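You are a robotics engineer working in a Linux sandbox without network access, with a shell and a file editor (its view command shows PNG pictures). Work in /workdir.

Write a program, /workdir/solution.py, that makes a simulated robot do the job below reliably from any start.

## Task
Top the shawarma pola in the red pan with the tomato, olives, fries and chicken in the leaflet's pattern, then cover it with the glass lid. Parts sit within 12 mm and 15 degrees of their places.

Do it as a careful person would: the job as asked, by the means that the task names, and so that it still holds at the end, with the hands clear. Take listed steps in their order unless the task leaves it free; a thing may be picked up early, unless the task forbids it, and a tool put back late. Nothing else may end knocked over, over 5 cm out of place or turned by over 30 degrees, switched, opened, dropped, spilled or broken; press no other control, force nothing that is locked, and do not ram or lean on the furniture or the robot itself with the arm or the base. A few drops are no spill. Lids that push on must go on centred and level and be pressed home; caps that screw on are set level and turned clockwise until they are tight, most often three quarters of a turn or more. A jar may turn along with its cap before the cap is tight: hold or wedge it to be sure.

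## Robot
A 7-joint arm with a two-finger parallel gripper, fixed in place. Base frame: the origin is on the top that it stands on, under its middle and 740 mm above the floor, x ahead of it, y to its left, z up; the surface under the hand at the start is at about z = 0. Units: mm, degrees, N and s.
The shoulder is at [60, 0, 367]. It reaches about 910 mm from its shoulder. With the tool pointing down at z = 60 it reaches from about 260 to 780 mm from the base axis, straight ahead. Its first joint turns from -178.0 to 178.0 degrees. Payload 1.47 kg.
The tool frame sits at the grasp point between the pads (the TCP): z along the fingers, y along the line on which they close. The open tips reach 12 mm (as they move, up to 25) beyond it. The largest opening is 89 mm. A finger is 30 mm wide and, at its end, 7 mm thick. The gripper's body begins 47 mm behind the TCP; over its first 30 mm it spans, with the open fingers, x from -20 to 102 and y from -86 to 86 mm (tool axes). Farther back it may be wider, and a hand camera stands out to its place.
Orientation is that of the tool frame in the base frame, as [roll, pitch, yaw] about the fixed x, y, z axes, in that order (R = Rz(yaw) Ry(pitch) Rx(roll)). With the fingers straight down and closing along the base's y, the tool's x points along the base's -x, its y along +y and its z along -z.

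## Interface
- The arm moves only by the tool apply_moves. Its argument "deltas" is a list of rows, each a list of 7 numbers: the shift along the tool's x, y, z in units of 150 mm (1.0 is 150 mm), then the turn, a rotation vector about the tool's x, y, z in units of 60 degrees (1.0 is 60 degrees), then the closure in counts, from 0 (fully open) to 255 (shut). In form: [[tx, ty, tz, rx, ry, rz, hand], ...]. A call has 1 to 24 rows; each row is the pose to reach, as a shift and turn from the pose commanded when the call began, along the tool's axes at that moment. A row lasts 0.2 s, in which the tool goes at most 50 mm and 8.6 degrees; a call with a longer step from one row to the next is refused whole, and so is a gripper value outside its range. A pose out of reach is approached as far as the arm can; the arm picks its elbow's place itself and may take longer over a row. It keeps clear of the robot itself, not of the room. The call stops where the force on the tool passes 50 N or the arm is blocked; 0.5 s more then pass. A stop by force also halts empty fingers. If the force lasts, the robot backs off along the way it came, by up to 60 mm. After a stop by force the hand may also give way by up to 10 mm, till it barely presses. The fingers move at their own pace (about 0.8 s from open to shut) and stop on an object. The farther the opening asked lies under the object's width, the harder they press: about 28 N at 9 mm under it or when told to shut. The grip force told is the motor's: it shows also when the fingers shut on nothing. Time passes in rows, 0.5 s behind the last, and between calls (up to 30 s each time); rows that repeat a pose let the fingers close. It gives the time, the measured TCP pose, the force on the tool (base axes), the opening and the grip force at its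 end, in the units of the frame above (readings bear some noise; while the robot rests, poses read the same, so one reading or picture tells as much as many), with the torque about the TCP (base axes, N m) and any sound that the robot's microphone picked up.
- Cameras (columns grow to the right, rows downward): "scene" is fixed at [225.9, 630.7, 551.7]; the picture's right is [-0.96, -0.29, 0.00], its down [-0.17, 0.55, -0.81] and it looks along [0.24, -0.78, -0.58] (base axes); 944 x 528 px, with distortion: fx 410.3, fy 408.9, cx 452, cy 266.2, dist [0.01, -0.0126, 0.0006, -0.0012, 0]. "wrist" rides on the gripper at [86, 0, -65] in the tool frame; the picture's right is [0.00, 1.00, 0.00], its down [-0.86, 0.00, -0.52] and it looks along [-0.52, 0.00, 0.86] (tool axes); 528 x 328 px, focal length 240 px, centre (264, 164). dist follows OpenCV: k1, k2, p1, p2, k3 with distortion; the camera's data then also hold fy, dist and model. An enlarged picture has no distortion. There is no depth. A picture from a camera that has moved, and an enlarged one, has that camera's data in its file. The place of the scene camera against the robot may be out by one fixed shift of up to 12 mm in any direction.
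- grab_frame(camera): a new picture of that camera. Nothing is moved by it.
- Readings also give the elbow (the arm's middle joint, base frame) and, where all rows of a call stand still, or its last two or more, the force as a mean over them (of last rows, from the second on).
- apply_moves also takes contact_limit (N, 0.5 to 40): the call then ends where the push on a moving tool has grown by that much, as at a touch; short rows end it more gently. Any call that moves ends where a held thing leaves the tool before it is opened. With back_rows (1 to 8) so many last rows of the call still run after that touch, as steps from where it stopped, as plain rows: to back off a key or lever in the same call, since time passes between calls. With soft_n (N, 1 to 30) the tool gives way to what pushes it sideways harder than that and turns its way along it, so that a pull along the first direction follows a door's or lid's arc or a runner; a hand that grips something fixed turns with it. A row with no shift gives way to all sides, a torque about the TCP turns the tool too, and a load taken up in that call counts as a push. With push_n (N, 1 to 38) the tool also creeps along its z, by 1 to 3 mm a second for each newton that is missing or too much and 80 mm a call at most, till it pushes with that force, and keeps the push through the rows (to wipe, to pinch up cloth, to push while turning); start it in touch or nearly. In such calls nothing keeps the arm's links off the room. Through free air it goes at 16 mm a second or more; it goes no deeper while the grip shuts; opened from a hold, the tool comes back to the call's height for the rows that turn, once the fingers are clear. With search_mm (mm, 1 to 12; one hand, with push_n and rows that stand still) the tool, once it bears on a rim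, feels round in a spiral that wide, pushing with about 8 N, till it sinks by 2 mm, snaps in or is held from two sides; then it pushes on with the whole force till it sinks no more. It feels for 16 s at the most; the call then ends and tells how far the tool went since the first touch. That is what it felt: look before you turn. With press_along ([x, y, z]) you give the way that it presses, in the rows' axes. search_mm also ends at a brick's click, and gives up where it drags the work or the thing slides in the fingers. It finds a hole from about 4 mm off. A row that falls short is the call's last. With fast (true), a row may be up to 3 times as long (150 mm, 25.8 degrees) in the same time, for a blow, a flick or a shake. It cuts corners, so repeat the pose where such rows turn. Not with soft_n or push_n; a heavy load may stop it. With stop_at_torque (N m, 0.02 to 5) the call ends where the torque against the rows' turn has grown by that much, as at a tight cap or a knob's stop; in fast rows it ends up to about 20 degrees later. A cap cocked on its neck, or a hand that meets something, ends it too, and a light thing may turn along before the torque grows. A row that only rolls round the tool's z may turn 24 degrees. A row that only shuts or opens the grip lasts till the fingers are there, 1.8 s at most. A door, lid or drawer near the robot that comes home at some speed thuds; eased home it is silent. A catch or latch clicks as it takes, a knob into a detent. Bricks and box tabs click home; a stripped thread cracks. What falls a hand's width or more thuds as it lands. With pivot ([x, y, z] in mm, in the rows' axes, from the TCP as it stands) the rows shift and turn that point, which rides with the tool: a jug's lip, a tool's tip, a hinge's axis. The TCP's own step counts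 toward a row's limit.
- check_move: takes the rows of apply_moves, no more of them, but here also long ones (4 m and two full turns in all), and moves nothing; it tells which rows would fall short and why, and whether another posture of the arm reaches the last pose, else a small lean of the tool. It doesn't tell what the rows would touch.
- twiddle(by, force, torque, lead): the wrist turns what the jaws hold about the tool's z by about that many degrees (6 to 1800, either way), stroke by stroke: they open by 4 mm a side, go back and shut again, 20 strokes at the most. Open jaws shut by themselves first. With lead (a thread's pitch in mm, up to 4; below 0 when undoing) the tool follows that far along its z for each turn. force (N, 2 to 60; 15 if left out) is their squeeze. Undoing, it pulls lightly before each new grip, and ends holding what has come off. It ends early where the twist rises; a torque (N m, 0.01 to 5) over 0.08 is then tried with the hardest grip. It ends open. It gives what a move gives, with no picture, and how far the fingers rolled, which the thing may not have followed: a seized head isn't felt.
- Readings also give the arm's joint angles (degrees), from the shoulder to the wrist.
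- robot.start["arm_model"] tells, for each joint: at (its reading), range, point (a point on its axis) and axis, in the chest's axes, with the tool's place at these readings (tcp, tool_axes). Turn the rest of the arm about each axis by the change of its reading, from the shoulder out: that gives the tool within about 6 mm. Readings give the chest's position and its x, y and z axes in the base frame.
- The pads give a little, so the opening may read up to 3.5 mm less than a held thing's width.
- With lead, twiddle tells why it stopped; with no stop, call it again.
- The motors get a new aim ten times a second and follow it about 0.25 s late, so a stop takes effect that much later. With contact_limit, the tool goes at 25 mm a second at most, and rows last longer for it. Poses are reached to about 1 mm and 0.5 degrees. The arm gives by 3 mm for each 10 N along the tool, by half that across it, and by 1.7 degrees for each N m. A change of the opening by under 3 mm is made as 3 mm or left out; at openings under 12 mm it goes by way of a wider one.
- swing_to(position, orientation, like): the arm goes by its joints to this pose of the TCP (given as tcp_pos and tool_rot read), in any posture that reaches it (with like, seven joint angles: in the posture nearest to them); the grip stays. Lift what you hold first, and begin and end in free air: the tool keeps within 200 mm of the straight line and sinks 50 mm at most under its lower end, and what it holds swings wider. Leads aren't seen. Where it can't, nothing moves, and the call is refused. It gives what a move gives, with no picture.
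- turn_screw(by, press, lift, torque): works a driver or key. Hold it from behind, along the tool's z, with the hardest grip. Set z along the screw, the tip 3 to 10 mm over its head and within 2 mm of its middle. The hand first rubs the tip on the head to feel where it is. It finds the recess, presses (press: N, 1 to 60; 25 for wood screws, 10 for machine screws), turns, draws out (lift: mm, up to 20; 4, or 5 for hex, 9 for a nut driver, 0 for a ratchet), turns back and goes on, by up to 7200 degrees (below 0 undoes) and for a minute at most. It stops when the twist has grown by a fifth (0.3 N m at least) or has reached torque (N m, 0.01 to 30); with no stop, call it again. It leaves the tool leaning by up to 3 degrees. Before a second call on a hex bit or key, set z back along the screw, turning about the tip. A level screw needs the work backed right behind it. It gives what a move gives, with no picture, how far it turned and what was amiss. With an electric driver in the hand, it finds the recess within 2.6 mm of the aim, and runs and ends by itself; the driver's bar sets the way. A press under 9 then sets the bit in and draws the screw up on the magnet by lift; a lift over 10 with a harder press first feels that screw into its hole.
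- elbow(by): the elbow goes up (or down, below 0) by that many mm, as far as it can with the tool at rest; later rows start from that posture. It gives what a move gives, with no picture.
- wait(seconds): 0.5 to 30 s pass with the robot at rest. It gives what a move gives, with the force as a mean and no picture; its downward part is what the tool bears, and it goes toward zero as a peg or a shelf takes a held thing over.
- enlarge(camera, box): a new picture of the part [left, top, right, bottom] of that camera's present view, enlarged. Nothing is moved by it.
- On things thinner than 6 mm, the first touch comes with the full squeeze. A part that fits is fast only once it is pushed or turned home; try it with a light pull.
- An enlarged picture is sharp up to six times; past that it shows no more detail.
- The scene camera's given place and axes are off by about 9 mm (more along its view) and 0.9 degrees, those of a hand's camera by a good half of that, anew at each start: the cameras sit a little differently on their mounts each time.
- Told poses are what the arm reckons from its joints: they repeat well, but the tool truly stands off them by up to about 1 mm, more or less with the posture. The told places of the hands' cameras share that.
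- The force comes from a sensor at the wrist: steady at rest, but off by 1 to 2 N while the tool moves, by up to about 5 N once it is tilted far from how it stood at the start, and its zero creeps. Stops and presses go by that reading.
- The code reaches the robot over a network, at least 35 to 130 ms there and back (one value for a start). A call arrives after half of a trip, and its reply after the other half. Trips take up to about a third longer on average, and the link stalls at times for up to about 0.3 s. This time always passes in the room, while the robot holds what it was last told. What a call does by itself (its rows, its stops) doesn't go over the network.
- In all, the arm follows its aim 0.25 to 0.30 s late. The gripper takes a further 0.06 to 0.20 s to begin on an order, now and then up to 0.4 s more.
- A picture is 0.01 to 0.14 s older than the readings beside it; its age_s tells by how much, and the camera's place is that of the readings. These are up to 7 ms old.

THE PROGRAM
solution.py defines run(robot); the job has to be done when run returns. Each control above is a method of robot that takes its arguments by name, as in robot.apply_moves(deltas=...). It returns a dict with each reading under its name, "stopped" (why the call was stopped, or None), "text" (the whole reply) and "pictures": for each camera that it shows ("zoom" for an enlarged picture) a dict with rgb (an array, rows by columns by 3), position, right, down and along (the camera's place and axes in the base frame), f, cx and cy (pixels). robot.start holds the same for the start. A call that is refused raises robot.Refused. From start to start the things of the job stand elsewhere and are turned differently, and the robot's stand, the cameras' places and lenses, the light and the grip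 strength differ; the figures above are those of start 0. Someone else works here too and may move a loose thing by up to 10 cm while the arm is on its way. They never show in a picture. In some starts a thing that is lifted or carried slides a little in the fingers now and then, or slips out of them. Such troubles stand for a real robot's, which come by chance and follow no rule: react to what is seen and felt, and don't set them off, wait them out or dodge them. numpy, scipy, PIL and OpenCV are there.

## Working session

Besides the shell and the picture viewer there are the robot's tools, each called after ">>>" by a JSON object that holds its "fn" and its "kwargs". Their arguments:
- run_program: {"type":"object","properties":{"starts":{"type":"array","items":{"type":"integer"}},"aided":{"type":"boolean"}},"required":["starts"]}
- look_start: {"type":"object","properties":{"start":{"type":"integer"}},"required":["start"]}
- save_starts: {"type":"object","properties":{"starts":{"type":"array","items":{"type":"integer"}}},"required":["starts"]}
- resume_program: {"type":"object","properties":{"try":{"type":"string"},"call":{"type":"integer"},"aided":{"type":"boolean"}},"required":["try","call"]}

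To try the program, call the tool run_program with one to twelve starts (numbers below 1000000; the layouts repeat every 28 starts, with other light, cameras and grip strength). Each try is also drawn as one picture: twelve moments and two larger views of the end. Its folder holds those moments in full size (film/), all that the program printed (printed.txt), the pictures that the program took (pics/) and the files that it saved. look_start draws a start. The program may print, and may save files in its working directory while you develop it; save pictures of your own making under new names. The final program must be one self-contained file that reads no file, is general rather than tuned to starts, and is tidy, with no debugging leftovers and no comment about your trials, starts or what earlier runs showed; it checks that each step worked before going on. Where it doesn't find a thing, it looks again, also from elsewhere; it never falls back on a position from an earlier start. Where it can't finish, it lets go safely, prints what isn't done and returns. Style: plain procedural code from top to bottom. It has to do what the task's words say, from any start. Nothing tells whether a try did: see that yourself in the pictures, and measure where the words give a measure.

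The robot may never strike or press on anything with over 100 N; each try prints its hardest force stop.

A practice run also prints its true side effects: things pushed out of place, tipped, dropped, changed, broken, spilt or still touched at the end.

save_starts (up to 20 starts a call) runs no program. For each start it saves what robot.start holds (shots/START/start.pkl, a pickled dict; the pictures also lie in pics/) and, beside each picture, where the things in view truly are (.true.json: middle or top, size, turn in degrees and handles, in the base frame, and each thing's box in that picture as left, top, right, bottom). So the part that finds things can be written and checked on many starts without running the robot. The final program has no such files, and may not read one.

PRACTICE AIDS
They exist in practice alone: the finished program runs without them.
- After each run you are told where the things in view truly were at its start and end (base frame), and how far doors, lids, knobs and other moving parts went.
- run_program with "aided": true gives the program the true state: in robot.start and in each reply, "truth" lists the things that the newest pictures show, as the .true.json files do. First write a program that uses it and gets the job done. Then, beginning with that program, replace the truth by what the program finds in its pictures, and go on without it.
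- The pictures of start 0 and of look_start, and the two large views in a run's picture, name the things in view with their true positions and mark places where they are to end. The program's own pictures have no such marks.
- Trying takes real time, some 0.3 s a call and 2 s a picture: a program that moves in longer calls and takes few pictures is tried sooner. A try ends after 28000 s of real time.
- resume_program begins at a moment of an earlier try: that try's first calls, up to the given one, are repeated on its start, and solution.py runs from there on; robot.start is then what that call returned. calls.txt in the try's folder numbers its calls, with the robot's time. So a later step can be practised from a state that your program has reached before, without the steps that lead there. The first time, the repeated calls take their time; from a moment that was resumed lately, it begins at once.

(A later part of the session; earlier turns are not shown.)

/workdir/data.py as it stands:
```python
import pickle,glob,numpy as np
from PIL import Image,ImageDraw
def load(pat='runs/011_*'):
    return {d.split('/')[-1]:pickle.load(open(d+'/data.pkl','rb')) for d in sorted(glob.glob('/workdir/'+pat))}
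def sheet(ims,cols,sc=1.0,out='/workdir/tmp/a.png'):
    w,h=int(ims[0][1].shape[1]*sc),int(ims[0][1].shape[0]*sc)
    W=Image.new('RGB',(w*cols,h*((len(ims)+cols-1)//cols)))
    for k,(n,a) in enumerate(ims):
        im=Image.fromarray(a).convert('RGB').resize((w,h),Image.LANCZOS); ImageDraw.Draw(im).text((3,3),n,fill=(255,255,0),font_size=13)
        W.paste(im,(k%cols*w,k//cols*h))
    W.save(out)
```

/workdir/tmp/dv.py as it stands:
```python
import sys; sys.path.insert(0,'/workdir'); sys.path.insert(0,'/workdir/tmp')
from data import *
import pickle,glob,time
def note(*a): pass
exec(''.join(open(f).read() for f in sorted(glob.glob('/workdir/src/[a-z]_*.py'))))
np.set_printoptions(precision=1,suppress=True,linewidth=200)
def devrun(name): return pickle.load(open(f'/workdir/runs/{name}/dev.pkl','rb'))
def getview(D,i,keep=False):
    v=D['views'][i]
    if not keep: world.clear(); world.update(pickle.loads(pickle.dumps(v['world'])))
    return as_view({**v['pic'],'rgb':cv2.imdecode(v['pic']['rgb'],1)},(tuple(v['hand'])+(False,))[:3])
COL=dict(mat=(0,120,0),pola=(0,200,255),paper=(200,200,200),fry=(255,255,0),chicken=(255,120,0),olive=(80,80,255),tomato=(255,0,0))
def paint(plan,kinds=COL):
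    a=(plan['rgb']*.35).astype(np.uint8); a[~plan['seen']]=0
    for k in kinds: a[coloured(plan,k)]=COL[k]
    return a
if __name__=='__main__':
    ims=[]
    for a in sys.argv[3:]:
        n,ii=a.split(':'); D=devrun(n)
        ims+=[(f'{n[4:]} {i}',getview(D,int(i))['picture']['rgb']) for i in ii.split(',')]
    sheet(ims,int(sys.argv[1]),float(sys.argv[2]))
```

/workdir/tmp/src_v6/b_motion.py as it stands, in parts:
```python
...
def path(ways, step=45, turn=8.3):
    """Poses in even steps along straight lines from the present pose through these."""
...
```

>>> {"fn": "run_program", "kwargs": {"starts": [1,2,3,4,5,7,8,10,11,13,15,16], "aided": true}}

```text
start 1: the program ran to its end; ended at 65 s after 47 calls; force stops 0; side effects: none; picture: runs/035_start1/film.png
truly, at the start (base frame, mm): red nonstick pan middle [553.0, -45.0, 38.0], turned -180.0 degrees; glass lid middle [843.0, -65.0, 40.0], turned 180.0 degrees; french fry middle [357.0, -207.0, 16.0], turned -152.0 degrees; chicken piece middle [393.0, -73.0, 18.0], turned 14.0 degrees; olive ring middle [349.0, -41.0, 15.0], turned 1.0 degrees; french fry middle [223.0, -180.0, 16.0], turned -175.0 degrees; chicken piece middle [288.0, -27.0, 18.0], turned -5.0 degrees; olive ring middle [397.0, 22.0, 15.0], turned -58.0 degrees; french fry middle [328.0, -138.0, 16.0], turned -179.0 degrees; chicken piece middle [214.0, -42.0, 18.0], turned 62.0 degrees; olive ring middle [273.0, 73.0, 15.0], turned 169.0 degrees; french fry middle [223.0, -138.0, 16.0], turned -177.0 degrees; chicken piece middle [394.0, -30.0, 18.0], turned -172.0 degrees; olive ring middle [264.0, 116.0, 15.0], turned -60.0 degrees; french fry middle [328.0, -96.0, 16.0], turned -176.0 degrees;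 chicken piece middle [322.0, 60.0, 18.0], turned -110.0 degrees
truly, at the end (base frame, mm): red nonstick pan middle [553.0, -45.0, 38.0], turned 180.0 degrees; glass lid middle [565.0, -44.0, 92.0], turned -180.0 degrees; french fry middle [357.0, -207.0, 16.0], turned -152.0 degrees; chicken piece middle [393.0, -73.0, 18.0], turned 14.0 degrees; olive ring middle [349.0, -41.0, 15.0], turned 1.0 degrees; french fry middle [223.0, -180.0, 16.0], turned -175.0 degrees; chicken piece middle [288.0, -27.0, 18.0], turned -5.0 degrees; olive ring middle [397.0, 22.0, 15.0], turned -58.0 degrees; french fry middle [328.0, -138.0, 16.0], turned -179.0 degrees; chicken piece middle [214.0, -42.0, 18.0], turned 62.0 degrees; olive ring middle [273.0, 73.0, 15.0], turned 169.0 degrees; french fry middle [223.0, -138.0, 16.0], turned -177.0 degrees; chicken piece middle [394.0, -30.0, 18.0], turned -172.0 degrees; olive ring middle [264.0, 116.0, 15.0], turned -60.0 degrees; french fry middle [328.0, -96.0, 16.0], turned -176.0 degrees; chicken piece middle [322.0, 60.0, 18.0], turned -110.0 degrees
15.0 2.2838926041189573 [554.6 -44.7] [{'name': 'glass lid', 'centre': [565.0, -44.0, 92.0], 'size': [249.0, 249.0, 60.0], 'yaw': -180.0, 'tilt': 6, 'foot_top_z': [49.0, 136.0]}]

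start 2: the program ran to its end; ended at 65 s after 47 calls; force stops 0; side effects: none; picture: runs/035_start2/film.png
truly, at the start (base frame, mm): red nonstick pan middle [553.0, -95.0, 38.0], turned -180.0 degrees; glass lid middle [872.0, -45.0, 40.0], turned 90.0 degrees; french fry middle [221.0, -334.0, 6.0], turned -121.0 degrees; chicken piece middle [348.0, -93.0, 18.0], turned -180.0 degrees; olive ring middle [281.0, 83.0, 10.0], turned -166.0 degrees; french fry middle [223.0, -230.0, 16.0], turned -175.0 degrees; chicken piece middle [273.0, -93.0, 18.0], turned 165.0 degrees; olive ring middle [401.0, 84.0, 10.0], turned -51.0 degrees; french fry middle [328.0, -188.0, 16.0], turned -179.0 degrees; chicken piece middle [198.0, -93.0, 18.0], turned 176.0 degrees; olive ring middle [323.0, 30.0, 15.0], turned -48.0 degrees; french fry middle [223.0, -188.0, 16.0], turned -177.0 degrees; chicken piece middle [382.0, -36.0, 18.0], turned -30.0 degrees; olive ring middle [263.0, 32.0, 15.0], turned 0.0 degrees; french fry middle [328.0, -146.0, 16.0], turned -176.0 degrees; chicken piece middle [296.0, -31.0, 18.0], turned -126.0 degrees
truly, at the end (base frame, mm): red nonstick pan middle [553.0, -95.0, 38.0], turned -180.0 degrees; glass lid middle [864.0, -69.0, 40.0], turned 88.0 degrees; french fry middle [221.0, -334.0, 6.0], turned -121.0 degrees; chicken piece middle [348.0, -93.0, 18.0], turned -180.0 degrees; olive ring middle [281.0, 83.0, 10.0], turned -167.0 degrees; french fry middle [223.0, -230.0, 16.0], turned -175.0 degrees; chicken piece middle [273.0, -93.0, 18.0], turned 165.0 degrees; olive ring middle [401.0, 84.0, 10.0], turned -51.0 degrees; french fry middle [328.0, -188.0, 16.0], turned -179.0 degrees;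 chicken piece middle [198.0, -93.0, 18.0], turned 176.0 degrees; olive ring middle [323.0, 30.0, 15.0], turned -48.0 degrees; french fry middle [223.0, -188.0, 16.0], turned -177.0 degrees; chicken piece middle [382.0, -36.0, 18.0], turned -30.0 degrees; olive ring middle [263.0, 32.0, 15.0], turned 0.0 degrees; french fry middle [328.0, -146.0, 16.0], turned -176.0 degrees; chicken piece middle [296.0, -31.0, 18.0], turned -126.0 degrees
55.0 -7.600237725944137 [553.  -95.1] [{'name': 'glass lid', 'centre': [864.0, -69.0, 40.0], 'size': [249.0, 249.0, 60.0], 'yaw': 88.0, 'tilt': 0, 'foot_top_z': [10.0, 70.0]}]

start 3: the program ran to its end; ended at 69 s after 48 calls; force stops 0; side effects: none; picture: runs/035_start3/film.png
truly, at the start (base frame, mm): red nonstick pan middle [553.0, -45.0, 38.0], turned -180.0 degrees; glass lid middle [891.0, -67.0, 40.0], turned 175.0 degrees; french fry middle [244.0, -281.0, 6.0], turned -89.0 degrees; chicken piece middle [290.0, 120.0, 18.0], turned 169.0 degrees; olive ring middle [219.0, 133.0, 10.0], turned 176.0 degrees; french fry middle [223.0, -180.0, 16.0], turned -175.0 degrees; chicken piece middle [273.0, -43.0, 18.0], turned 165.0 degrees; olive ring middle [394.0, -45.0, 15.0], turned -149.0 degrees; french fry middle [306.0, -150.0, 16.0], turned 138.0 degrees; chicken piece middle [198.0, -43.0, 18.0], turned 176.0 degrees; olive ring middle [313.0, 70.0, 15.0], turned 0.0 degrees; french fry middle [223.0, -138.0, 16.0], turned -177.0 degrees; chicken piece middle [382.0, 33.0, 18.0], turned 11.0 degrees; olive ring middle [263.0, 82.0, 15.0], turned 0.0 degrees; french fry middle [328.0, -96.0, 16.0], turned -176.0 degrees; chicken piece middle [286.0, 25.0, 18.0], turned 96.0 degrees
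truly, at the end (base frame, mm): red nonstick pan middle [553.0, -45.0, 38.0], turned -180.0 degrees; glass lid middle [686.0, -1.0, 75.0], turned 175.0 degrees; french fry middle [244.0, -281.0, 6.0], turned -89.0 degrees; chicken piece middle [290.0, 120.0, 18.0], turned 169.0 degrees; olive ring middle [219.0, 133.0, 10.0], turned 175.0 degrees; french fry middle [223.0, -180.0, 16.0], turned -175.0 degrees; chicken piece middle [273.0, -43.0, 18.0], turned 165.0 degrees; olive ring middle [394.0, -45.0, 15.0], turned -149.0 degrees; french fry middle [306.0, -150.0, 16.0], turned 138.0 degrees; chicken piece middle [198.0, -43.0, 18.0], turned 176.0 degrees; olive ring middle [313.0, 70.0, 15.0], turned 0.0 degrees; french fry middle [223.0, -138.0, 16.0], turned -177.0 degrees; chicken piece middle [382.0, 33.0, 18.0], turned 11.0 degrees; olive ring middle [263.0, 82.0, 15.0], turned 0.0 degrees; french fry middle [328.0, -96.0, 16.0], turned -176.0 degrees; chicken piece middle [286.0, 25.0, 18.0], turned 96.0 degrees
55.0 12.897029331291911 [553.3 -44.7] [{'name': 'glass lid', 'centre': [686.0, -1.0, 75.0], 'size': [249.0, 249.0, 60.0], 'yaw': 175.0, 'tilt': 18, 'foot_top_z': [-5.0, 155.0]}]

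start 4: the program ran to its end; ended at 61 s after 48 calls; force stops 0; side effects: none; picture: runs/035_start4/film.png
truly, at the start (base frame, mm): red nonstick pan middle [553.0, -45.0, 38.0], turned -180.0 degrees; glass lid middle [898.0, -85.0, 40.0], turned -4.0 degrees; french fry middle [294.0, -362.0, 6.0], turned 172.0 degrees; chicken piece middle [393.0, -75.0, 18.0], turned -1.0 degrees; olive ring middle [389.0, 139.0, 9.0], turned -178.0 degrees; french fry middle [223.0, -180.0, 16.0], turned -175.0 degrees; chicken piece middle [273.0, -43.0, 18.0], turned 165.0 degrees; olive ring middle [402.0, -14.0, 15.0], turned 64.0 degrees; french fry middle [328.0, -138.0, 16.0], turned -179.0 degrees; chicken piece middle [198.0, -43.0, 18.0], turned 176.0 degrees; olive ring middle [334.0, 89.0, 15.0], turned -10.0 degrees; french fry middle [223.0, -138.0, 16.0], turned -177.0 degrees; chicken piece middle [379.0, 30.0, 18.0], turned -168.0 degrees; olive ring middle [263.0, 82.0, 15.0], turned 0.0 degrees; french fry middle [332.0, -41.0, 16.0], turned 48.0 degrees; chicken piece middle [273.0, 11.0, 18.0], turned -178.0 degrees
truly, at the end (base frame, mm): red nonstick pan middle [553.0, -45.0, 38.0], turned 180.0 degrees; glass lid middle [567.0, -44.0, 93.0], turned -3.0 degrees; french fry middle [294.0, -362.0, 6.0], turned 172.0 degrees; chicken piece middle [393.0, -75.0, 18.0], turned -1.0 degrees; olive ring middle [389.0, 139.0, 9.0], turned -178.0 degrees; french fry middle [223.0, -180.0, 16.0], turned -175.0 degrees; chicken piece middle [273.0, -43.0, 18.0], turned 165.0 degrees; olive ring middle [402.0, -14.0, 15.0], turned 64.0 degrees; french fry middle [328.0, -138.0, 16.0], turned -179.0 degrees; chicken piece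 middle [198.0, -43.0, 18.0], turned 176.0 degrees; olive ring middle [334.0, 89.0, 15.0], turned -10.0 degrees; french fry middle [223.0, -138.0, 16.0], turned -177.0 degrees; chicken piece middle [379.0, 30.0, 18.0], turned -168.0 degrees; olive ring middle [263.0, 82.0, 15.0], turned 0.0 degrees; french fry middle [332.0, -41.0, 16.0], turned 48.0 degrees; chicken piece middle [273.0, 11.0, 18.0], turned -178.0 degrees
25.0 10.787142500665098 [552.3 -46.3] [{'name': 'glass lid', 'centre': [567.0, -44.0, 93.0], 'size': [249.0, 249.0, 60.0], 'yaw': -3.0, 'tilt': 8, 'foot_top_z': [44.0, 142.0]}]

start 5: the program ran to its end; ended at 62 s after 47 calls; force stops 0; side effects: none; picture: runs/035_start5/film.png
truly, at the start (base frame, mm): red nonstick pan middle [553.0, -45.0, 38.0], turned -180.0 degrees; glass lid middle [843.0, -65.0, 40.0], turned 180.0 degrees; french fry middle [289.0, -306.0, 6.0], turned 100.0 degrees; chicken piece middle [348.0, -43.0, 18.0], turned -180.0 degrees; olive ring middle [322.0, 134.0, 9.0], turned 0.0 degrees; french fry middle [249.0, -189.0, 16.0], turned -149.0 degrees; chicken piece middle [273.0, -43.0, 18.0], turned 165.0 degrees; olive ring middle [392.0, -46.0, 15.0], turned -98.0 degrees; french fry middle [328.0, -138.0, 16.0], turned -179.0 degrees; chicken piece middle [198.0, -43.0, 18.0], turned 176.0 degrees; olive ring middle [313.0, 70.0, 15.0], turned 0.0 degrees; french fry middle [223.0, -138.0, 16.0], turned -177.0 degrees; chicken piece middle [348.0, 11.0, 18.0], turned 168.0 degrees; olive ring middle [216.0, 120.0, 15.0], turned 168.0 degrees; french fry middle [328.0, -96.0, 16.0], turned -176.0 degrees; chicken piece middle [273.0, 11.0, 18.0], turned -178.0 degrees
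truly, at the end (base frame, mm): red nonstick pan middle [553.0, -45.0, 38.0], turned 180.0 degrees; glass lid middle [682.0, -30.0, 77.0], turned 179.0 degrees; french fry middle [289.0, -306.0, 6.0], turned 100.0 degrees; chicken piece middle [348.0, -43.0, 18.0], turned -180.0 degrees; olive ring middle [322.0, 134.0, 9.0], turned 0.0 degrees; french fry middle [249.0, -189.0, 16.0], turned -149.0 degrees; chicken piece middle [273.0, -43.0, 18.0], turned 165.0 degrees; olive ring middle [392.0, -46.0, 15.0], turned -98.0 degrees; french fry middle [328.0, -138.0, 16.0], turned -179.0 degrees; chicken piece middle [198.0, -43.0, 18.0], turned 176.0 degrees; olive ring middle [313.0, 70.0, 15.0], turned 0.0 degrees; french fry middle [223.0, -138.0, 16.0], turned -177.0 degrees; chicken piece middle [348.0, 11.0, 18.0], turned 168.0 degrees; olive ring middle [216.0, 120.0, 15.0], turned 168.0 degrees; french fry middle [328.0, -96.0, 16.0], turned -176.0 degrees; chicken piece middle [273.0, 11.0, 18.0], turned -178.0 degrees
55.0 12.077682111733793 [552.4 -44.3] [{'name': 'glass lid', 'centre': [682.0, -30.0, 77.0], 'size': [249.0, 249.0, 60.0], 'yaw': 179.0, 'tilt': 19, 'foot_top_z': [2.0, 151.0]}]

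start 7: the program ran to its end; ended at 64 s after 48 calls; force stops 0; side effects: none; picture: runs/035_start7/film.png
truly, at the start (base frame, mm): red nonstick pan middle [553.0, -45.0, 38.0], turned -180.0 degrees; glass lid middle [851.0, -93.0, 40.0], turned -176.0 degrees; french fry middle [264.0, -284.0, 6.0], turned 180.0 degrees; chicken piece middle [397.0, 5.0, 18.0], turned 86.0 degrees; olive ring middle [400.0, 119.0, 15.0], turned -164.0 degrees; french fry middle [223.0, -180.0, 16.0], turned -175.0 degrees; chicken piece middle [273.0, -43.0, 18.0], turned 165.0 degrees; olive ring middle [354.0, -57.0, 15.0], turned 28.0 degrees; french fry middle [314.0, -140.0, 16.0], turned -22.0 degrees; chicken piece middle [198.0, -43.0, 18.0], turned 176.0 degrees; olive ring middle [313.0, 70.0, 15.0], turned 0.0 degrees; french fry middle [232.0, -129.0, 16.0], turned -172.0 degrees; chicken piece middle [348.0, 11.0, 18.0], turned 168.0 degrees; olive ring middle [207.0, 120.0, 15.0], turned 137.0 degrees; french fry middle [328.0, -96.0, 16.0], turned -176.0 degrees; chicken piece middle [273.0, 11.0, 18.0], turned -178.0 degrees
truly, at the end (base frame, mm): red nonstick pan middle [553.0, -45.0, 38.0], turned 180.0 degrees; glass lid middle [558.0, -46.0, 92.0], turned -176.0 degrees; french fry middle [264.0, -284.0, 6.0], turned 180.0 degrees; chicken piece middle [397.0, 5.0, 18.0], turned 86.0 degrees; olive ring middle [400.0, 119.0, 15.0], turned -164.0 degrees; french fry middle [223.0, -180.0, 16.0], turned -175.0 degrees; chicken piece middle [273.0, -43.0, 18.0], turned 165.0 degrees; olive ring middle [354.0, -57.0, 15.0], turned 28.0 degrees; french fry middle [314.0, -140.0, 16.0], turned -22.0 degrees; chicken piece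 middle [198.0, -43.0, 18.0], turned 176.0 degrees; olive ring middle [313.0, 70.0, 15.0], turned 0.0 degrees; french fry middle [232.0, -129.0, 16.0], turned -172.0 degrees; chicken piece middle [348.0, 11.0, 18.0], turned 168.0 degrees; olive ring middle [207.0, 120.0, 15.0], turned 137.0 degrees; french fry middle [328.0, -96.0, 16.0], turned -176.0 degrees; chicken piece middle [273.0, 11.0, 18.0], turned -178.0 degrees
8.0 -12.119986040496777 [551.1 -44.4] [{'name': 'glass lid', 'centre': [558.0, -46.0, 92.0], 'size': [249.0, 249.0, 60.0], 'yaw': -176.0, 'tilt': 3, 'foot_top_z': [55.0, 130.0]}]

start 8: the program ran to its end; ended at 61 s after 47 calls; force stops 0; side effects: none; picture: runs/035_start8/film.png
truly, at the start (base frame, mm): red nonstick pan middle [553.0, -45.0, 38.0], turned -180.0 degrees; glass lid middle [843.0, -65.0, 40.0], turned -180.0 degrees; french fry middle [309.0, -277.0, 6.0], turned -162.0 degrees; chicken piece middle [372.0, -35.0, 18.0], turned -152.0 degrees; olive ring middle [403.0, 84.0, 15.0], turned -51.0 degrees; french fry middle [223.0, -180.0, 16.0], turned -175.0 degrees; chicken piece middle [294.0, -46.0, 18.0], turned -128.0 degrees; olive ring middle [347.0, 139.0, 9.0], turned -178.0 degrees; french fry middle [307.0, -154.0, 16.0], turned 95.0 degrees; chicken piece middle [220.0, -50.0, 18.0], turned 134.0 degrees; olive ring middle [313.0, 70.0, 15.0], turned 0.0 degrees; french fry middle [223.0, -138.0, 16.0], turned -177.0 degrees; chicken piece middle [371.0, 35.0, 18.0], turned 70.0 degrees; olive ring middle [263.0, 82.0, 15.0], turned 0.0 degrees; french fry middle [328.0, -96.0, 16.0], turned -176.0 degrees; chicken piece middle [273.0, 11.0, 18.0], turned -178.0 degrees
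truly, at the end (base frame, mm): red nonstick pan middle [553.0, -45.0, 38.0], turned 180.0 degrees; glass lid middle [653.0, -27.0, 81.0], turned 178.0 degrees; french fry middle [309.0, -277.0, 6.0], turned -162.0 degrees; chicken piece middle [372.0, -35.0, 18.0], turned -152.0 degrees; olive ring middle [403.0, 84.0, 15.0], turned -51.0 degrees; french fry middle [223.0, -180.0, 16.0], turned -175.0 degrees; chicken piece middle [294.0, -46.0, 18.0], turned -128.0 degrees; olive ring middle [347.0, 139.0, 9.0], turned -178.0 degrees; french fry middle [307.0, -154.0, 16.0], turned 95.0 degrees; chicken piece middle [220.0, -50.0, 18.0], turned 134.0 degrees; olive ring middle [313.0, 70.0, 15.0], turned 0.0 degrees; french fry middle [223.0, -138.0, 16.0], turned -177.0 degrees; chicken piece middle [371.0, 35.0, 18.0], turned 70.0 degrees; olive ring middle [263.0, 82.0, 15.0], turned 0.0 degrees; french fry middle [328.0, -96.0, 16.0], turned -176.0 degrees; chicken piece middle [273.0, 11.0, 18.0], turned -178.0 degrees
90.0 9.63689641015553 [551.8 -44.9] [{'name': 'glass lid', 'centre': [653.0, -27.0, 81.0], 'size': [249.0, 249.0, 60.0], 'yaw': 178.0, 'tilt': 21, 'foot_top_z': [-1.0, 162.0]}]

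start 10: the program ran to its end; ended at 68 s after 47 calls; force stops 0; side effects: none; picture: runs/035_start10/film.png
truly, at the start (base frame, mm): red nonstick pan middle [553.0, -45.0, 38.0], turned -180.0 degrees; glass lid middle [873.0, 27.0, 40.0], turned 79.0 degrees; french fry middle [306.0, -199.0, 16.0], turned -112.0 degrees; chicken piece middle [373.0, 122.0, 18.0], turned -75.0 degrees; olive ring middle [341.0, 30.0, 15.0], turned -117.0 degrees; french fry middle [223.0, -180.0, 16.0], turned -175.0 degrees; chicken piece middle [273.0, -43.0, 18.0], turned 165.0 degrees; olive ring middle [328.0, 112.0, 15.0], turned -162.0 degrees; french fry middle [328.0, -138.0, 16.0], turned -179.0 degrees; chicken piece middle [220.0, -46.0, 18.0], turned 39.0 degrees; olive ring middle [316.0, -9.0, 15.0], turned -162.0 degrees; french fry middle [223.0, -138.0, 16.0], turned -177.0 degrees; chicken piece middle [396.0, 4.0, 18.0], turned -120.0 degrees; olive ring middle [266.0, 51.0, 15.0], turned 140.0 degrees; french fry middle [328.0, -96.0, 16.0], turned -176.0 degrees; chicken piece middle [273.0, 11.0, 18.0], turned -178.0 degrees
truly, at the end (base frame, mm): red nonstick pan middle [553.0, -45.0, 38.0], turned -180.0 degrees; glass lid middle [673.0, -82.0, 77.0], turned 80.0 degrees; french fry middle [306.0, -199.0, 16.0], turned -112.0 degrees; chicken piece middle [373.0, 122.0, 18.0], turned -75.0 degrees; olive ring middle [341.0, 30.0, 15.0], turned -117.0 degrees; french fry middle [223.0, -180.0, 16.0], turned -175.0 degrees; chicken piece middle [273.0, -43.0, 18.0], turned 165.0 degrees; olive ring middle [328.0, 112.0, 15.0], turned -162.0 degrees; french fry middle [328.0, -138.0, 16.0], turned -179.0 degrees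; chicken piece middle [220.0, -46.0, 18.0], turned 39.0 degrees; olive ring middle [316.0, -9.0, 15.0], turned -162.0 degrees; french fry middle [223.0, -138.0, 16.0], turned -177.0 degrees; chicken piece middle [396.0, 4.0, 18.0], turned -120.0 degrees; olive ring middle [266.0, 51.0, 15.0], turned 140.0 degrees; french fry middle [328.0, -96.0, 16.0], turned -176.0 degrees; chicken piece middle [273.0, 11.0, 18.0], turned -178.0 degrees
55.0 -16.762966247289597 [553.4 -45. ] [{'name': 'glass lid', 'centre': [673.0, -82.0, 77.0], 'size': [249.0, 249.0, 60.0], 'yaw': 80.0, 'tilt': 19, 'foot_top_z': [2.0, 153.0]}]

start 11: the program ran to its end; ended at 63 s after 47 calls; force stops 0; side effects: none; picture: runs/035_start11/film.png
truly, at the start (base frame, mm): red nonstick pan middle [553.0, -45.0, 38.0], turned -180.0 degrees; glass lid middle [860.0, 21.0, 40.0], turned 90.0 degrees; french fry middle [323.0, -343.0, 6.0], turned 10.0 degrees; chicken piece middle [348.0, -43.0, 18.0], turned -180.0 degrees; olive ring middle [391.0, -1.0, 15.0], turned -177.0 degrees; french fry middle [223.0, -180.0, 16.0], turned -175.0 degrees; chicken piece middle [273.0, -43.0, 18.0], turned 165.0 degrees; olive ring middle [373.0, 112.0, 15.0], turned 71.0 degrees; french fry middle [328.0, -138.0, 16.0], turned -179.0 degrees; chicken piece middle [198.0, -43.0, 18.0], turned 176.0 degrees; olive ring middle [304.0, 50.0, 15.0], turned -145.0 degrees; french fry middle [223.0, -138.0, 16.0], turned -177.0 degrees; chicken piece middle [323.0, 117.0, 18.0], turned -103.0 degrees; olive ring middle [263.0, 82.0, 15.0], turned 0.0 degrees; french fry middle [311.0, -111.0, 16.0], turned -178.0 degrees; chicken piece middle [273.0, 11.0, 18.0], turned -178.0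 degrees
truly, at the end (base frame, mm): red nonstick pan middle [553.0, -45.0, 38.0], turned 180.0 degrees; glass lid middle [694.0, -29.0, 75.0], turned 93.0 degrees; french fry middle [323.0, -343.0, 6.0], turned 10.0 degrees; chicken piece middle [348.0, -43.0, 18.0], turned -180.0 degrees; olive ring middle [391.0, -1.0, 15.0], turned -177.0 degrees; french fry middle [223.0, -180.0, 16.0], turned -175.0 degrees; chicken piece middle [273.0, -43.0, 18.0], turned 165.0 degrees; olive ring middle [373.0, 112.0, 15.0], turned 71.0 degrees; french fry middle [328.0, -138.0, 16.0], turned -179.0 degrees; chicken piece middle [198.0, -43.0, 18.0], turned 176.0 degrees; olive ring middle [304.0, 50.0, 15.0], turned -146.0 degrees; french fry middle [223.0, -138.0, 16.0], turned -177.0 degrees; chicken piece middle [323.0, 117.0, 18.0], turned -103.0 degrees; olive ring middle [263.0, 82.0, 15.0], turned 0.0 degrees; french fry middle [311.0, -111.0, 16.0], turned -178.0 degrees; chicken piece middle [273.0, 11.0, 18.0], turned -178.0 degrees
55.0 8.708720539615456 [552.2 -45.4] [{'name': 'glass lid', 'centre': [694.0, -29.0, 75.0], 'size': [249.0, 249.0, 60.0], 'yaw': 93.0, 'tilt': 18, 'foot_top_z': [5.0, 145.0]}]

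start 13: the program ran to its end; ended at 63 s after 47 calls; force stops 0; side effects: none; picture: runs/035_start13/film.png
truly, at the start (base frame, mm): red nonstick pan middle [557.0, -41.0, 38.0], turned 180.0 degrees; glass lid middle [876.0, -5.0, 40.0], turned -81.0 degrees; french fry middle [284.0, -210.0, 16.0], turned -86.0 degrees; chicken piece middle [222.0, 137.0, 15.0], turned 100.0 degrees; olive ring middle [417.0, 74.0, 15.0], turned 0.0 degrees; french fry middle [226.0, -176.0, 16.0], turned -175.0 degrees; chicken piece middle [316.0, -55.0, 18.0], turned 4.0 degrees; olive ring middle [292.0, 118.0, 15.0], turned 170.0 degrees; french fry middle [332.0, -134.0, 16.0], turned -179.0 degrees; chicken piece middle [202.0, -38.0, 18.0], turned 175.0 degrees; olive ring middle [324.0, 42.0, 15.0], turned 53.0 degrees; french fry middle [227.0, -134.0, 16.0], turned -177.0 degrees; chicken piece middle [378.0, -26.0, 18.0], turned 27.0 degrees; olive ring middle [267.0, 86.0, 15.0], turned 0.0 degrees; french fry middle [332.0, -92.0, 16.0], turned -176.0 degrees; chicken piece middle [277.0, 15.0, 18.0], turned -179.0 degrees
truly, at the end (base frame, mm): red nonstick pan middle [557.0, -41.0, 38.0], turned 180.0 degrees; glass lid middle [733.0, -99.0, 71.0], turned -83.0 degrees; french fry middle [284.0, -210.0, 16.0], turned -86.0 degrees; chicken piece middle [222.0, 137.0, 15.0], turned 100.0 degrees; olive ring middle [417.0, 74.0, 15.0], turned 0.0 degrees; french fry middle [226.0, -176.0, 16.0], turned -175.0 degrees; chicken piece middle [316.0, -55.0, 18.0], turned 4.0 degrees; olive ring middle [292.0, 118.0, 15.0], turned 170.0 degrees; french fry middle [332.0, -134.0, 16.0], turned -179.0 degrees; chicken piece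 middle [202.0, -38.0, 18.0], turned 175.0 degrees; olive ring middle [324.0, 42.0, 15.0], turned 53.0 degrees; french fry middle [227.0, -134.0, 16.0], turned -177.0 degrees; chicken piece middle [378.0, -26.0, 18.0], turned 27.0 degrees; olive ring middle [267.0, 86.0, 15.0], turned 0.0 degrees; french fry middle [332.0, -92.0, 16.0], turned -176.0 degrees; chicken piece middle [277.0, 15.0, 18.0], turned -179.0 degrees
180.0 -18.150354686402984 [557.3 -41.4] [{'name': 'glass lid', 'centre': [733.0, -99.0, 71.0], 'size': [249.0, 249.0, 60.0], 'yaw': -83.0, 'tilt': 16, 'foot_top_z': [-4.0, 146.0]}]

start 15: the program ran to its end; ended at 59 s after 47 calls; force stops 0; side effects: none; picture: runs/035_start15/film.png
truly, at the start (base frame, mm): red nonstick pan middle [553.0, -45.0, 38.0], turned -180.0 degrees; glass lid middle [843.0, -65.0, 40.0], turned 180.0 degrees; french fry middle [294.0, -286.0, 6.0], turned 102.0 degrees; chicken piece middle [362.0, 68.0, 18.0], turned -63.0 degrees; olive ring middle [392.0, -21.0, 15.0], turned 113.0 degrees; french fry middle [223.0, -180.0, 16.0], turned -175.0 degrees; chicken piece middle [306.0, -57.0, 18.0], turned 179.0 degrees; olive ring middle [401.0, -78.0, 15.0], turned -15.0 degrees; french fry middle [328.0, -138.0, 16.0], turned -179.0 degrees; chicken piece middle [198.0, -43.0, 18.0], turned 176.0 degrees; olive ring middle [309.0, 108.0, 15.0], turned 77.0 degrees; french fry middle [223.0, -138.0, 16.0], turned -177.0 degrees; chicken piece middle [358.0, 121.0, 18.0], turned 158.0 degrees; olive ring middle [214.0, 115.0, 15.0], turned 90.0 degrees; french fry middle [328.0, -96.0, 16.0], turned -176.0 degrees; chicken piece middle [279.0, 31.0, 18.0], turned -125.0 degrees
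truly, at the end (base frame, mm): red nonstick pan middle [553.0, -45.0, 38.0], turned 180.0 degrees; glass lid middle [589.0, -30.0, 95.0], turned -180.0 degrees; french fry middle [294.0, -286.0, 6.0], turned 102.0 degrees; chicken piece middle [362.0, 68.0, 18.0], turned -63.0 degrees; olive ring middle [392.0, -21.0, 15.0], turned 113.0 degrees; french fry middle [223.0, -180.0, 16.0], turned -175.0 degrees; chicken piece middle [306.0, -57.0, 18.0], turned 179.0 degrees; olive ring middle [401.0, -78.0, 15.0], turned -15.0 degrees; french fry middle [328.0, -138.0, 16.0], turned -179.0 degrees; chicken piece middle [198.0, -43.0, 18.0], turned 176.0 degrees; olive ring middle [309.0, 108.0, 15.0], turned 77.0 degrees; french fry middle [223.0, -138.0, 16.0], turned -177.0 degrees; chicken piece middle [358.0, 121.0, 18.0], turned 158.0 degrees; olive ring middle [214.0, 115.0, 15.0], turned 90.0 degrees; french fry middle [328.0, -96.0, 16.0], turned -176.0 degrees; chicken piece middle [279.0, 31.0, 18.0], turned -125.0 degrees
40.0 22.181975850087774 [552.1 -45.9] [{'name': 'glass lid', 'centre': [589.0, -30.0, 95.0], 'size': [249.0, 249.0, 60.0], 'yaw': -180.0, 'tilt': 0, 'foot_top_z': [65.0, 125.0]}]

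start 16: the program ran to its end; ended at 63 s after 47 calls; force stops 0; side effects: none; picture: runs/035_start16/film.png
truly, at the start (base frame, mm): red nonstick pan middle [556.0, -38.0, 38.0], turned 180.0 degrees; glass lid middle [846.0, -60.0, 40.0], turned 180.0 degrees; french fry middle [219.0, -254.0, 6.0], turned 163.0 degrees; chicken piece middle [351.0, -34.0, 18.0], turned -180.0 degrees; olive ring middle [416.0, 78.0, 15.0], turned 0.0 degrees; french fry middle [225.0, -171.0, 16.0], turned -176.0 degrees; chicken piece middle [299.0, 64.0, 18.0], turned -90.0 degrees; olive ring middle [404.0, -27.0, 15.0], turned -15.0 degrees; french fry middle [330.0, -129.0, 16.0], turned -179.0 degrees; chicken piece middle [201.0, -34.0, 18.0], turned 175.0 degrees; olive ring middle [330.0, 109.0, 15.0], turned -112.0 degrees; french fry middle [225.0, -129.0, 16.0], turned -177.0 degrees; chicken piece middle [351.0, 20.0, 18.0], turned 168.0 degrees; olive ring middle [266.0, 91.0, 15.0], turned 0.0 degrees; french fry middle [330.0, -87.0, 16.0], turned -177.0 degrees; chicken piece middle [276.0, 20.0, 18.0], turned -179.0 degrees
truly, at the end (base frame, mm): red nonstick pan middle [556.0, -38.0, 38.0], turned 180.0 degrees; glass lid middle [773.0, 31.0, 68.0], turned 180.0 degrees; french fry middle [219.0, -254.0, 6.0], turned 163.0 degrees; chicken piece middle [351.0, -34.0, 18.0], turned -180.0 degrees; olive ring middle [416.0, 78.0, 15.0], turned 0.0 degrees; french fry middle [225.0, -171.0, 16.0], turned -176.0 degrees; chicken piece middle [299.0, 64.0, 18.0], turned -90.0 degrees; olive ring middle [404.0, -27.0, 15.0], turned -15.0 degrees; french fry middle [330.0, -129.0, 16.0], turned -179.0 degrees; chicken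 piece middle [201.0, -34.0, 18.0], turned 175.0 degrees; olive ring middle [330.0, 109.0, 15.0], turned -112.0 degrees; french fry middle [225.0, -129.0, 16.0], turned -177.0 degrees; chicken piece middle [351.0, 20.0, 18.0], turned 168.0 degrees; olive ring middle [266.0, 91.0, 15.0], turned 0.0 degrees; french fry middle [330.0, -87.0, 16.0], turned -177.0 degrees; chicken piece middle [276.0, 20.0, 18.0], turned -179.0 degrees
225.0 17.585474319731112 [554.7 -37.3] [{'name': 'glass lid', 'centre': [773.0, 31.0, 68.0], 'size': [249.0, 249.0, 60.0], 'yaw': 180.0, 'tilt': 14, 'foot_top_z': [0.0, 136.0]}]
```

```bash
cd /workdir; cat runs/035_start2/log.txt | cut -c1-220 | tail -22; python3 - <<E
import sys; sys.path.insert(0,'tmp')
from dv import *
ims=[]
for n in (1,3,4,5,7,8,13,15,16):
    D=devrun(f'035_start{n}'); k=len(D['views'])
    ims+=[(f'{n} {i}',getview(D,i)['picture']['rgb']) for i in range(k-5,k)]
sheet(ims,5,0.62)
E
```

```text
  11.7 c8   view 2 [739.  -29.8 281.   -0.3  38.3   0.1] 
  15.7 c10   view 3 [ 551.3 -107.2  197.7   80.4    0.9    4.7] 
  18.6 c12   view 4 [527.6 -95.3 181.5  -0.3  10.1  -0.1] 
  21.5 c14   view 5 [ 555.3 -116.1  257.1  -79.7    0.5   -4.8] 
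  28.5 c17   view 6 [ 306.4  -55.6  179.1 -149.9  -12.7   -7.7] 
  28.5 c17 survey {'camera error': array([-1.7,  0.2,  9.1,  0.2,  0.6,  1.3]), 'white': array([4.7, 4.7, 4.7], dtype=float32), 'leaflet': array([[ 270.5, -315. ],
       [ 695.5, -326.1]]), 'lid': array([873.7, -44.6,  10. ]), 'missed': [], 'tries': {'tomato': array([0.]), 'olive': array([0., 0., 0., 0., 0., 0.]), 'fry': array([0., 0., 0., 0., 0., 0.]), 'chicken': array([0., 0., 0
  28.5 c17 map tom[711, -118, 15]0.70 oli[405, 89, 5]0.36 fry[223, -187, 16]0.85 fry[216, -337, 6]0.84 fry[224, -144, 16]0.82 fry[222, -230, 16]0.82 oli[292, 73, 20]0.27 chi[347, -94, 18]0.80 chi[225, -44, 18]0.79 fry[32
  33.7 c20   view 7 [809.6  -8.7 204.5 -30.1  12.7  -7.6] 
  37.5 c23   view 8 [ 845.4  -30.   194.  -120.1   23.    10. ] 
  37.5 c23 lid [873.7 -45.6  10. ] [875.1 -44.9  10. ]
  37.5 c23 lid levels 12 0.38 10 1.57 [873.7 -45.6  70. ] [875.1 -44.9  70. ]
  43.2 c25   move stopped in row 2: the force on the tool changed by as much a to [864.5 -44.8  75.1  -3.2  39.9  -2.2] off [-13.    1.2  20.2  -0.1   0.3  -0.4] F [-1.1, 1.5, 0.9] J [-10.0, 66.9, 6.4, 69.9, -32.3, 3.7, 
  44.6 c26   move  to [851.5 -43.6  95.3  -3.2  40.2  -2.6] off [ 0.7 -1.2  3.2  0.   0.2 -0.2] F [-1.4, 0.1, 4.1] J [-9.9, 66.5, 6.1, 70.0, -32.4, 3.7, 25.3]
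  52.1 c29 DROPPED 55.0 -7.6
  54.6 c32   view 9 [ 569.6 -103.6  275.1   -0.2    0.1    0.2] 
  56.7 c35   view 10 [797.3 -68.7 202.    0.2  14.6  -0.3] 
  58.9 c38   view 11 [756.3 -45.2 116.9   0.2  45.1 -14.8] 
  61.5 c41   view 12 [635.1 -93.9 260.1  -0.    0.3  -0.1] 
  63.0 c44   view 13 [736.2 -96.3 259.3  -0.1  -0.2   0.2] 
  64.9 c47   view 14 [514.9 -94.5 259.1   0.    0.    0.1] 
  64.9 c47 real 260.86 cpu 5.69
```

View /workdir/tmp/sheet.png

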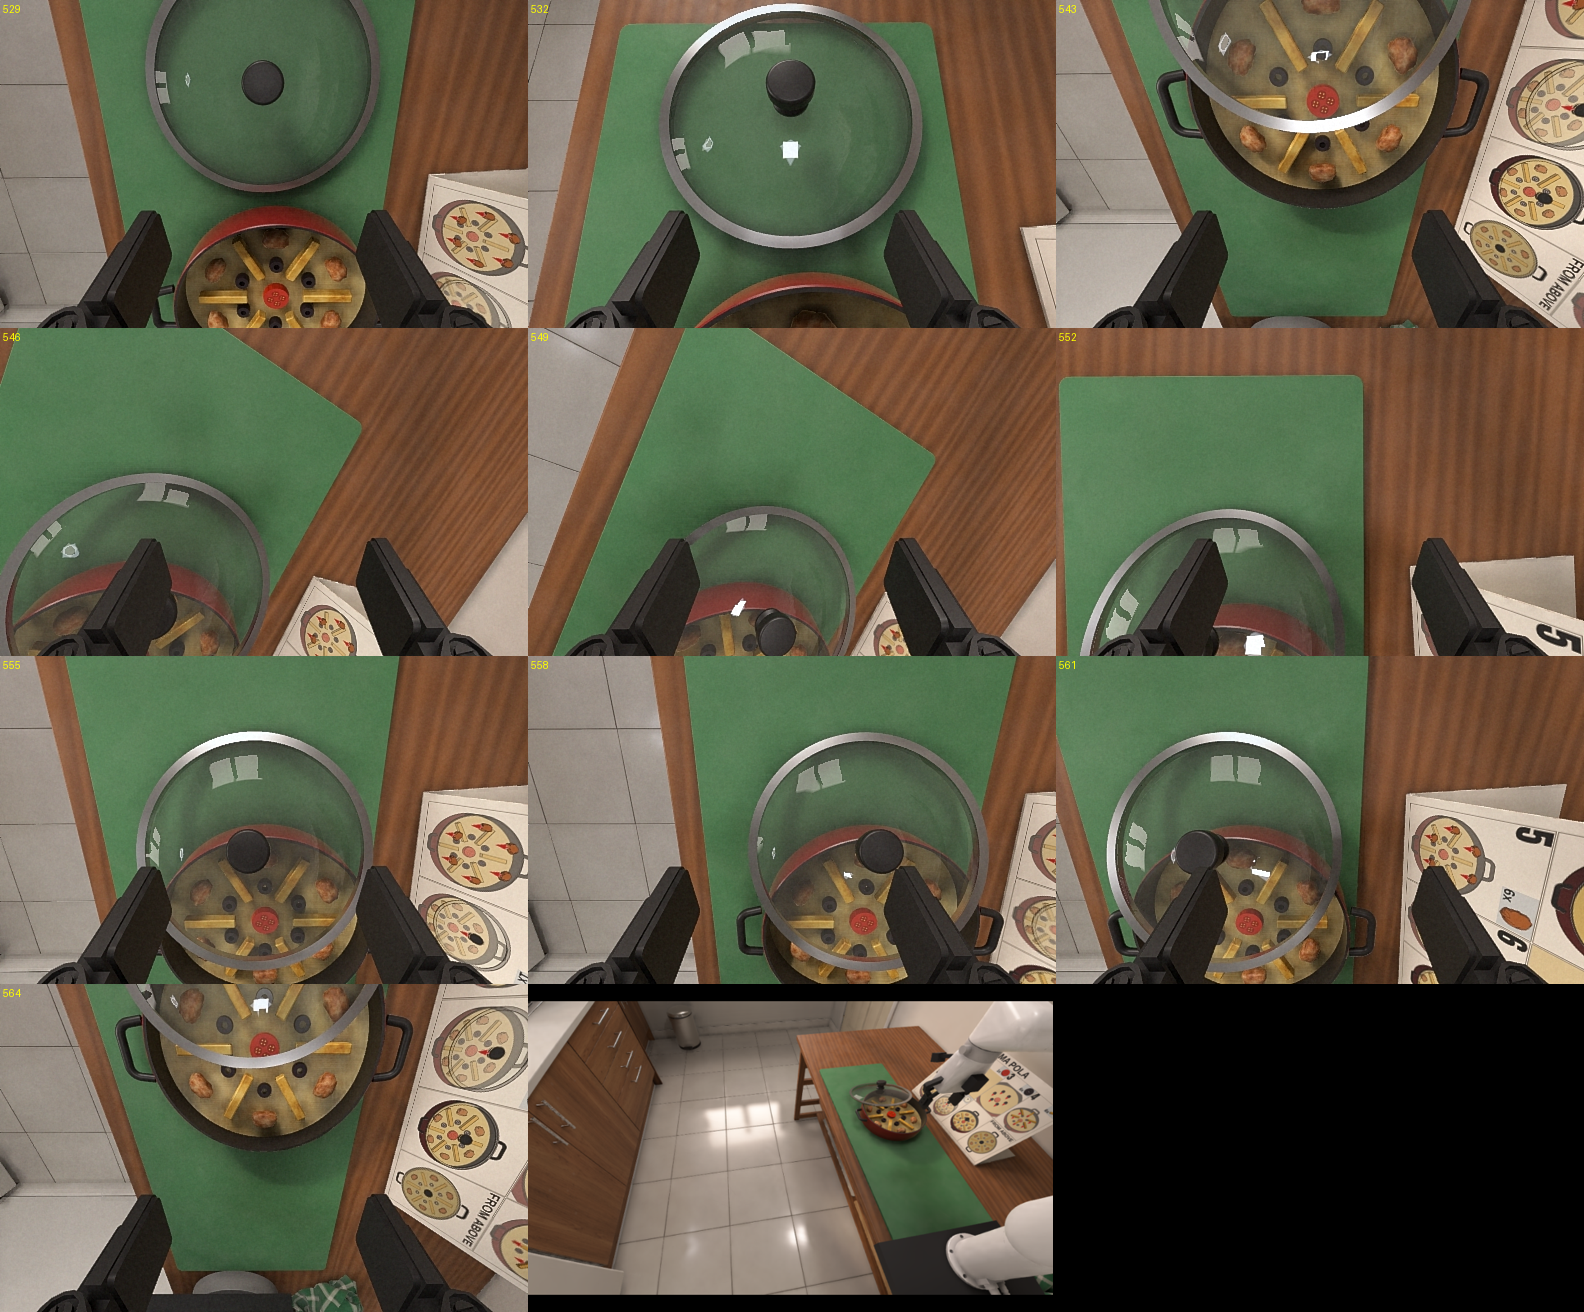

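```bash
cd /workdir; grep -n -A8 "def sheet" tmp/data.py; ls -lt tmp/*.png | head -3
```

```text
-rw-r--r-- 1 agent agent 4578296 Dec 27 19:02 tmp/a.png
-rw-r--r-- 1 agent agent 2778608 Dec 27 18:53 tmp/sheet.png
-rw-r--r-- 1 agent agent 1261551 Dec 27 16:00 tmp/lid177.pnggrep: tmp/data.py: No such file or directory
```

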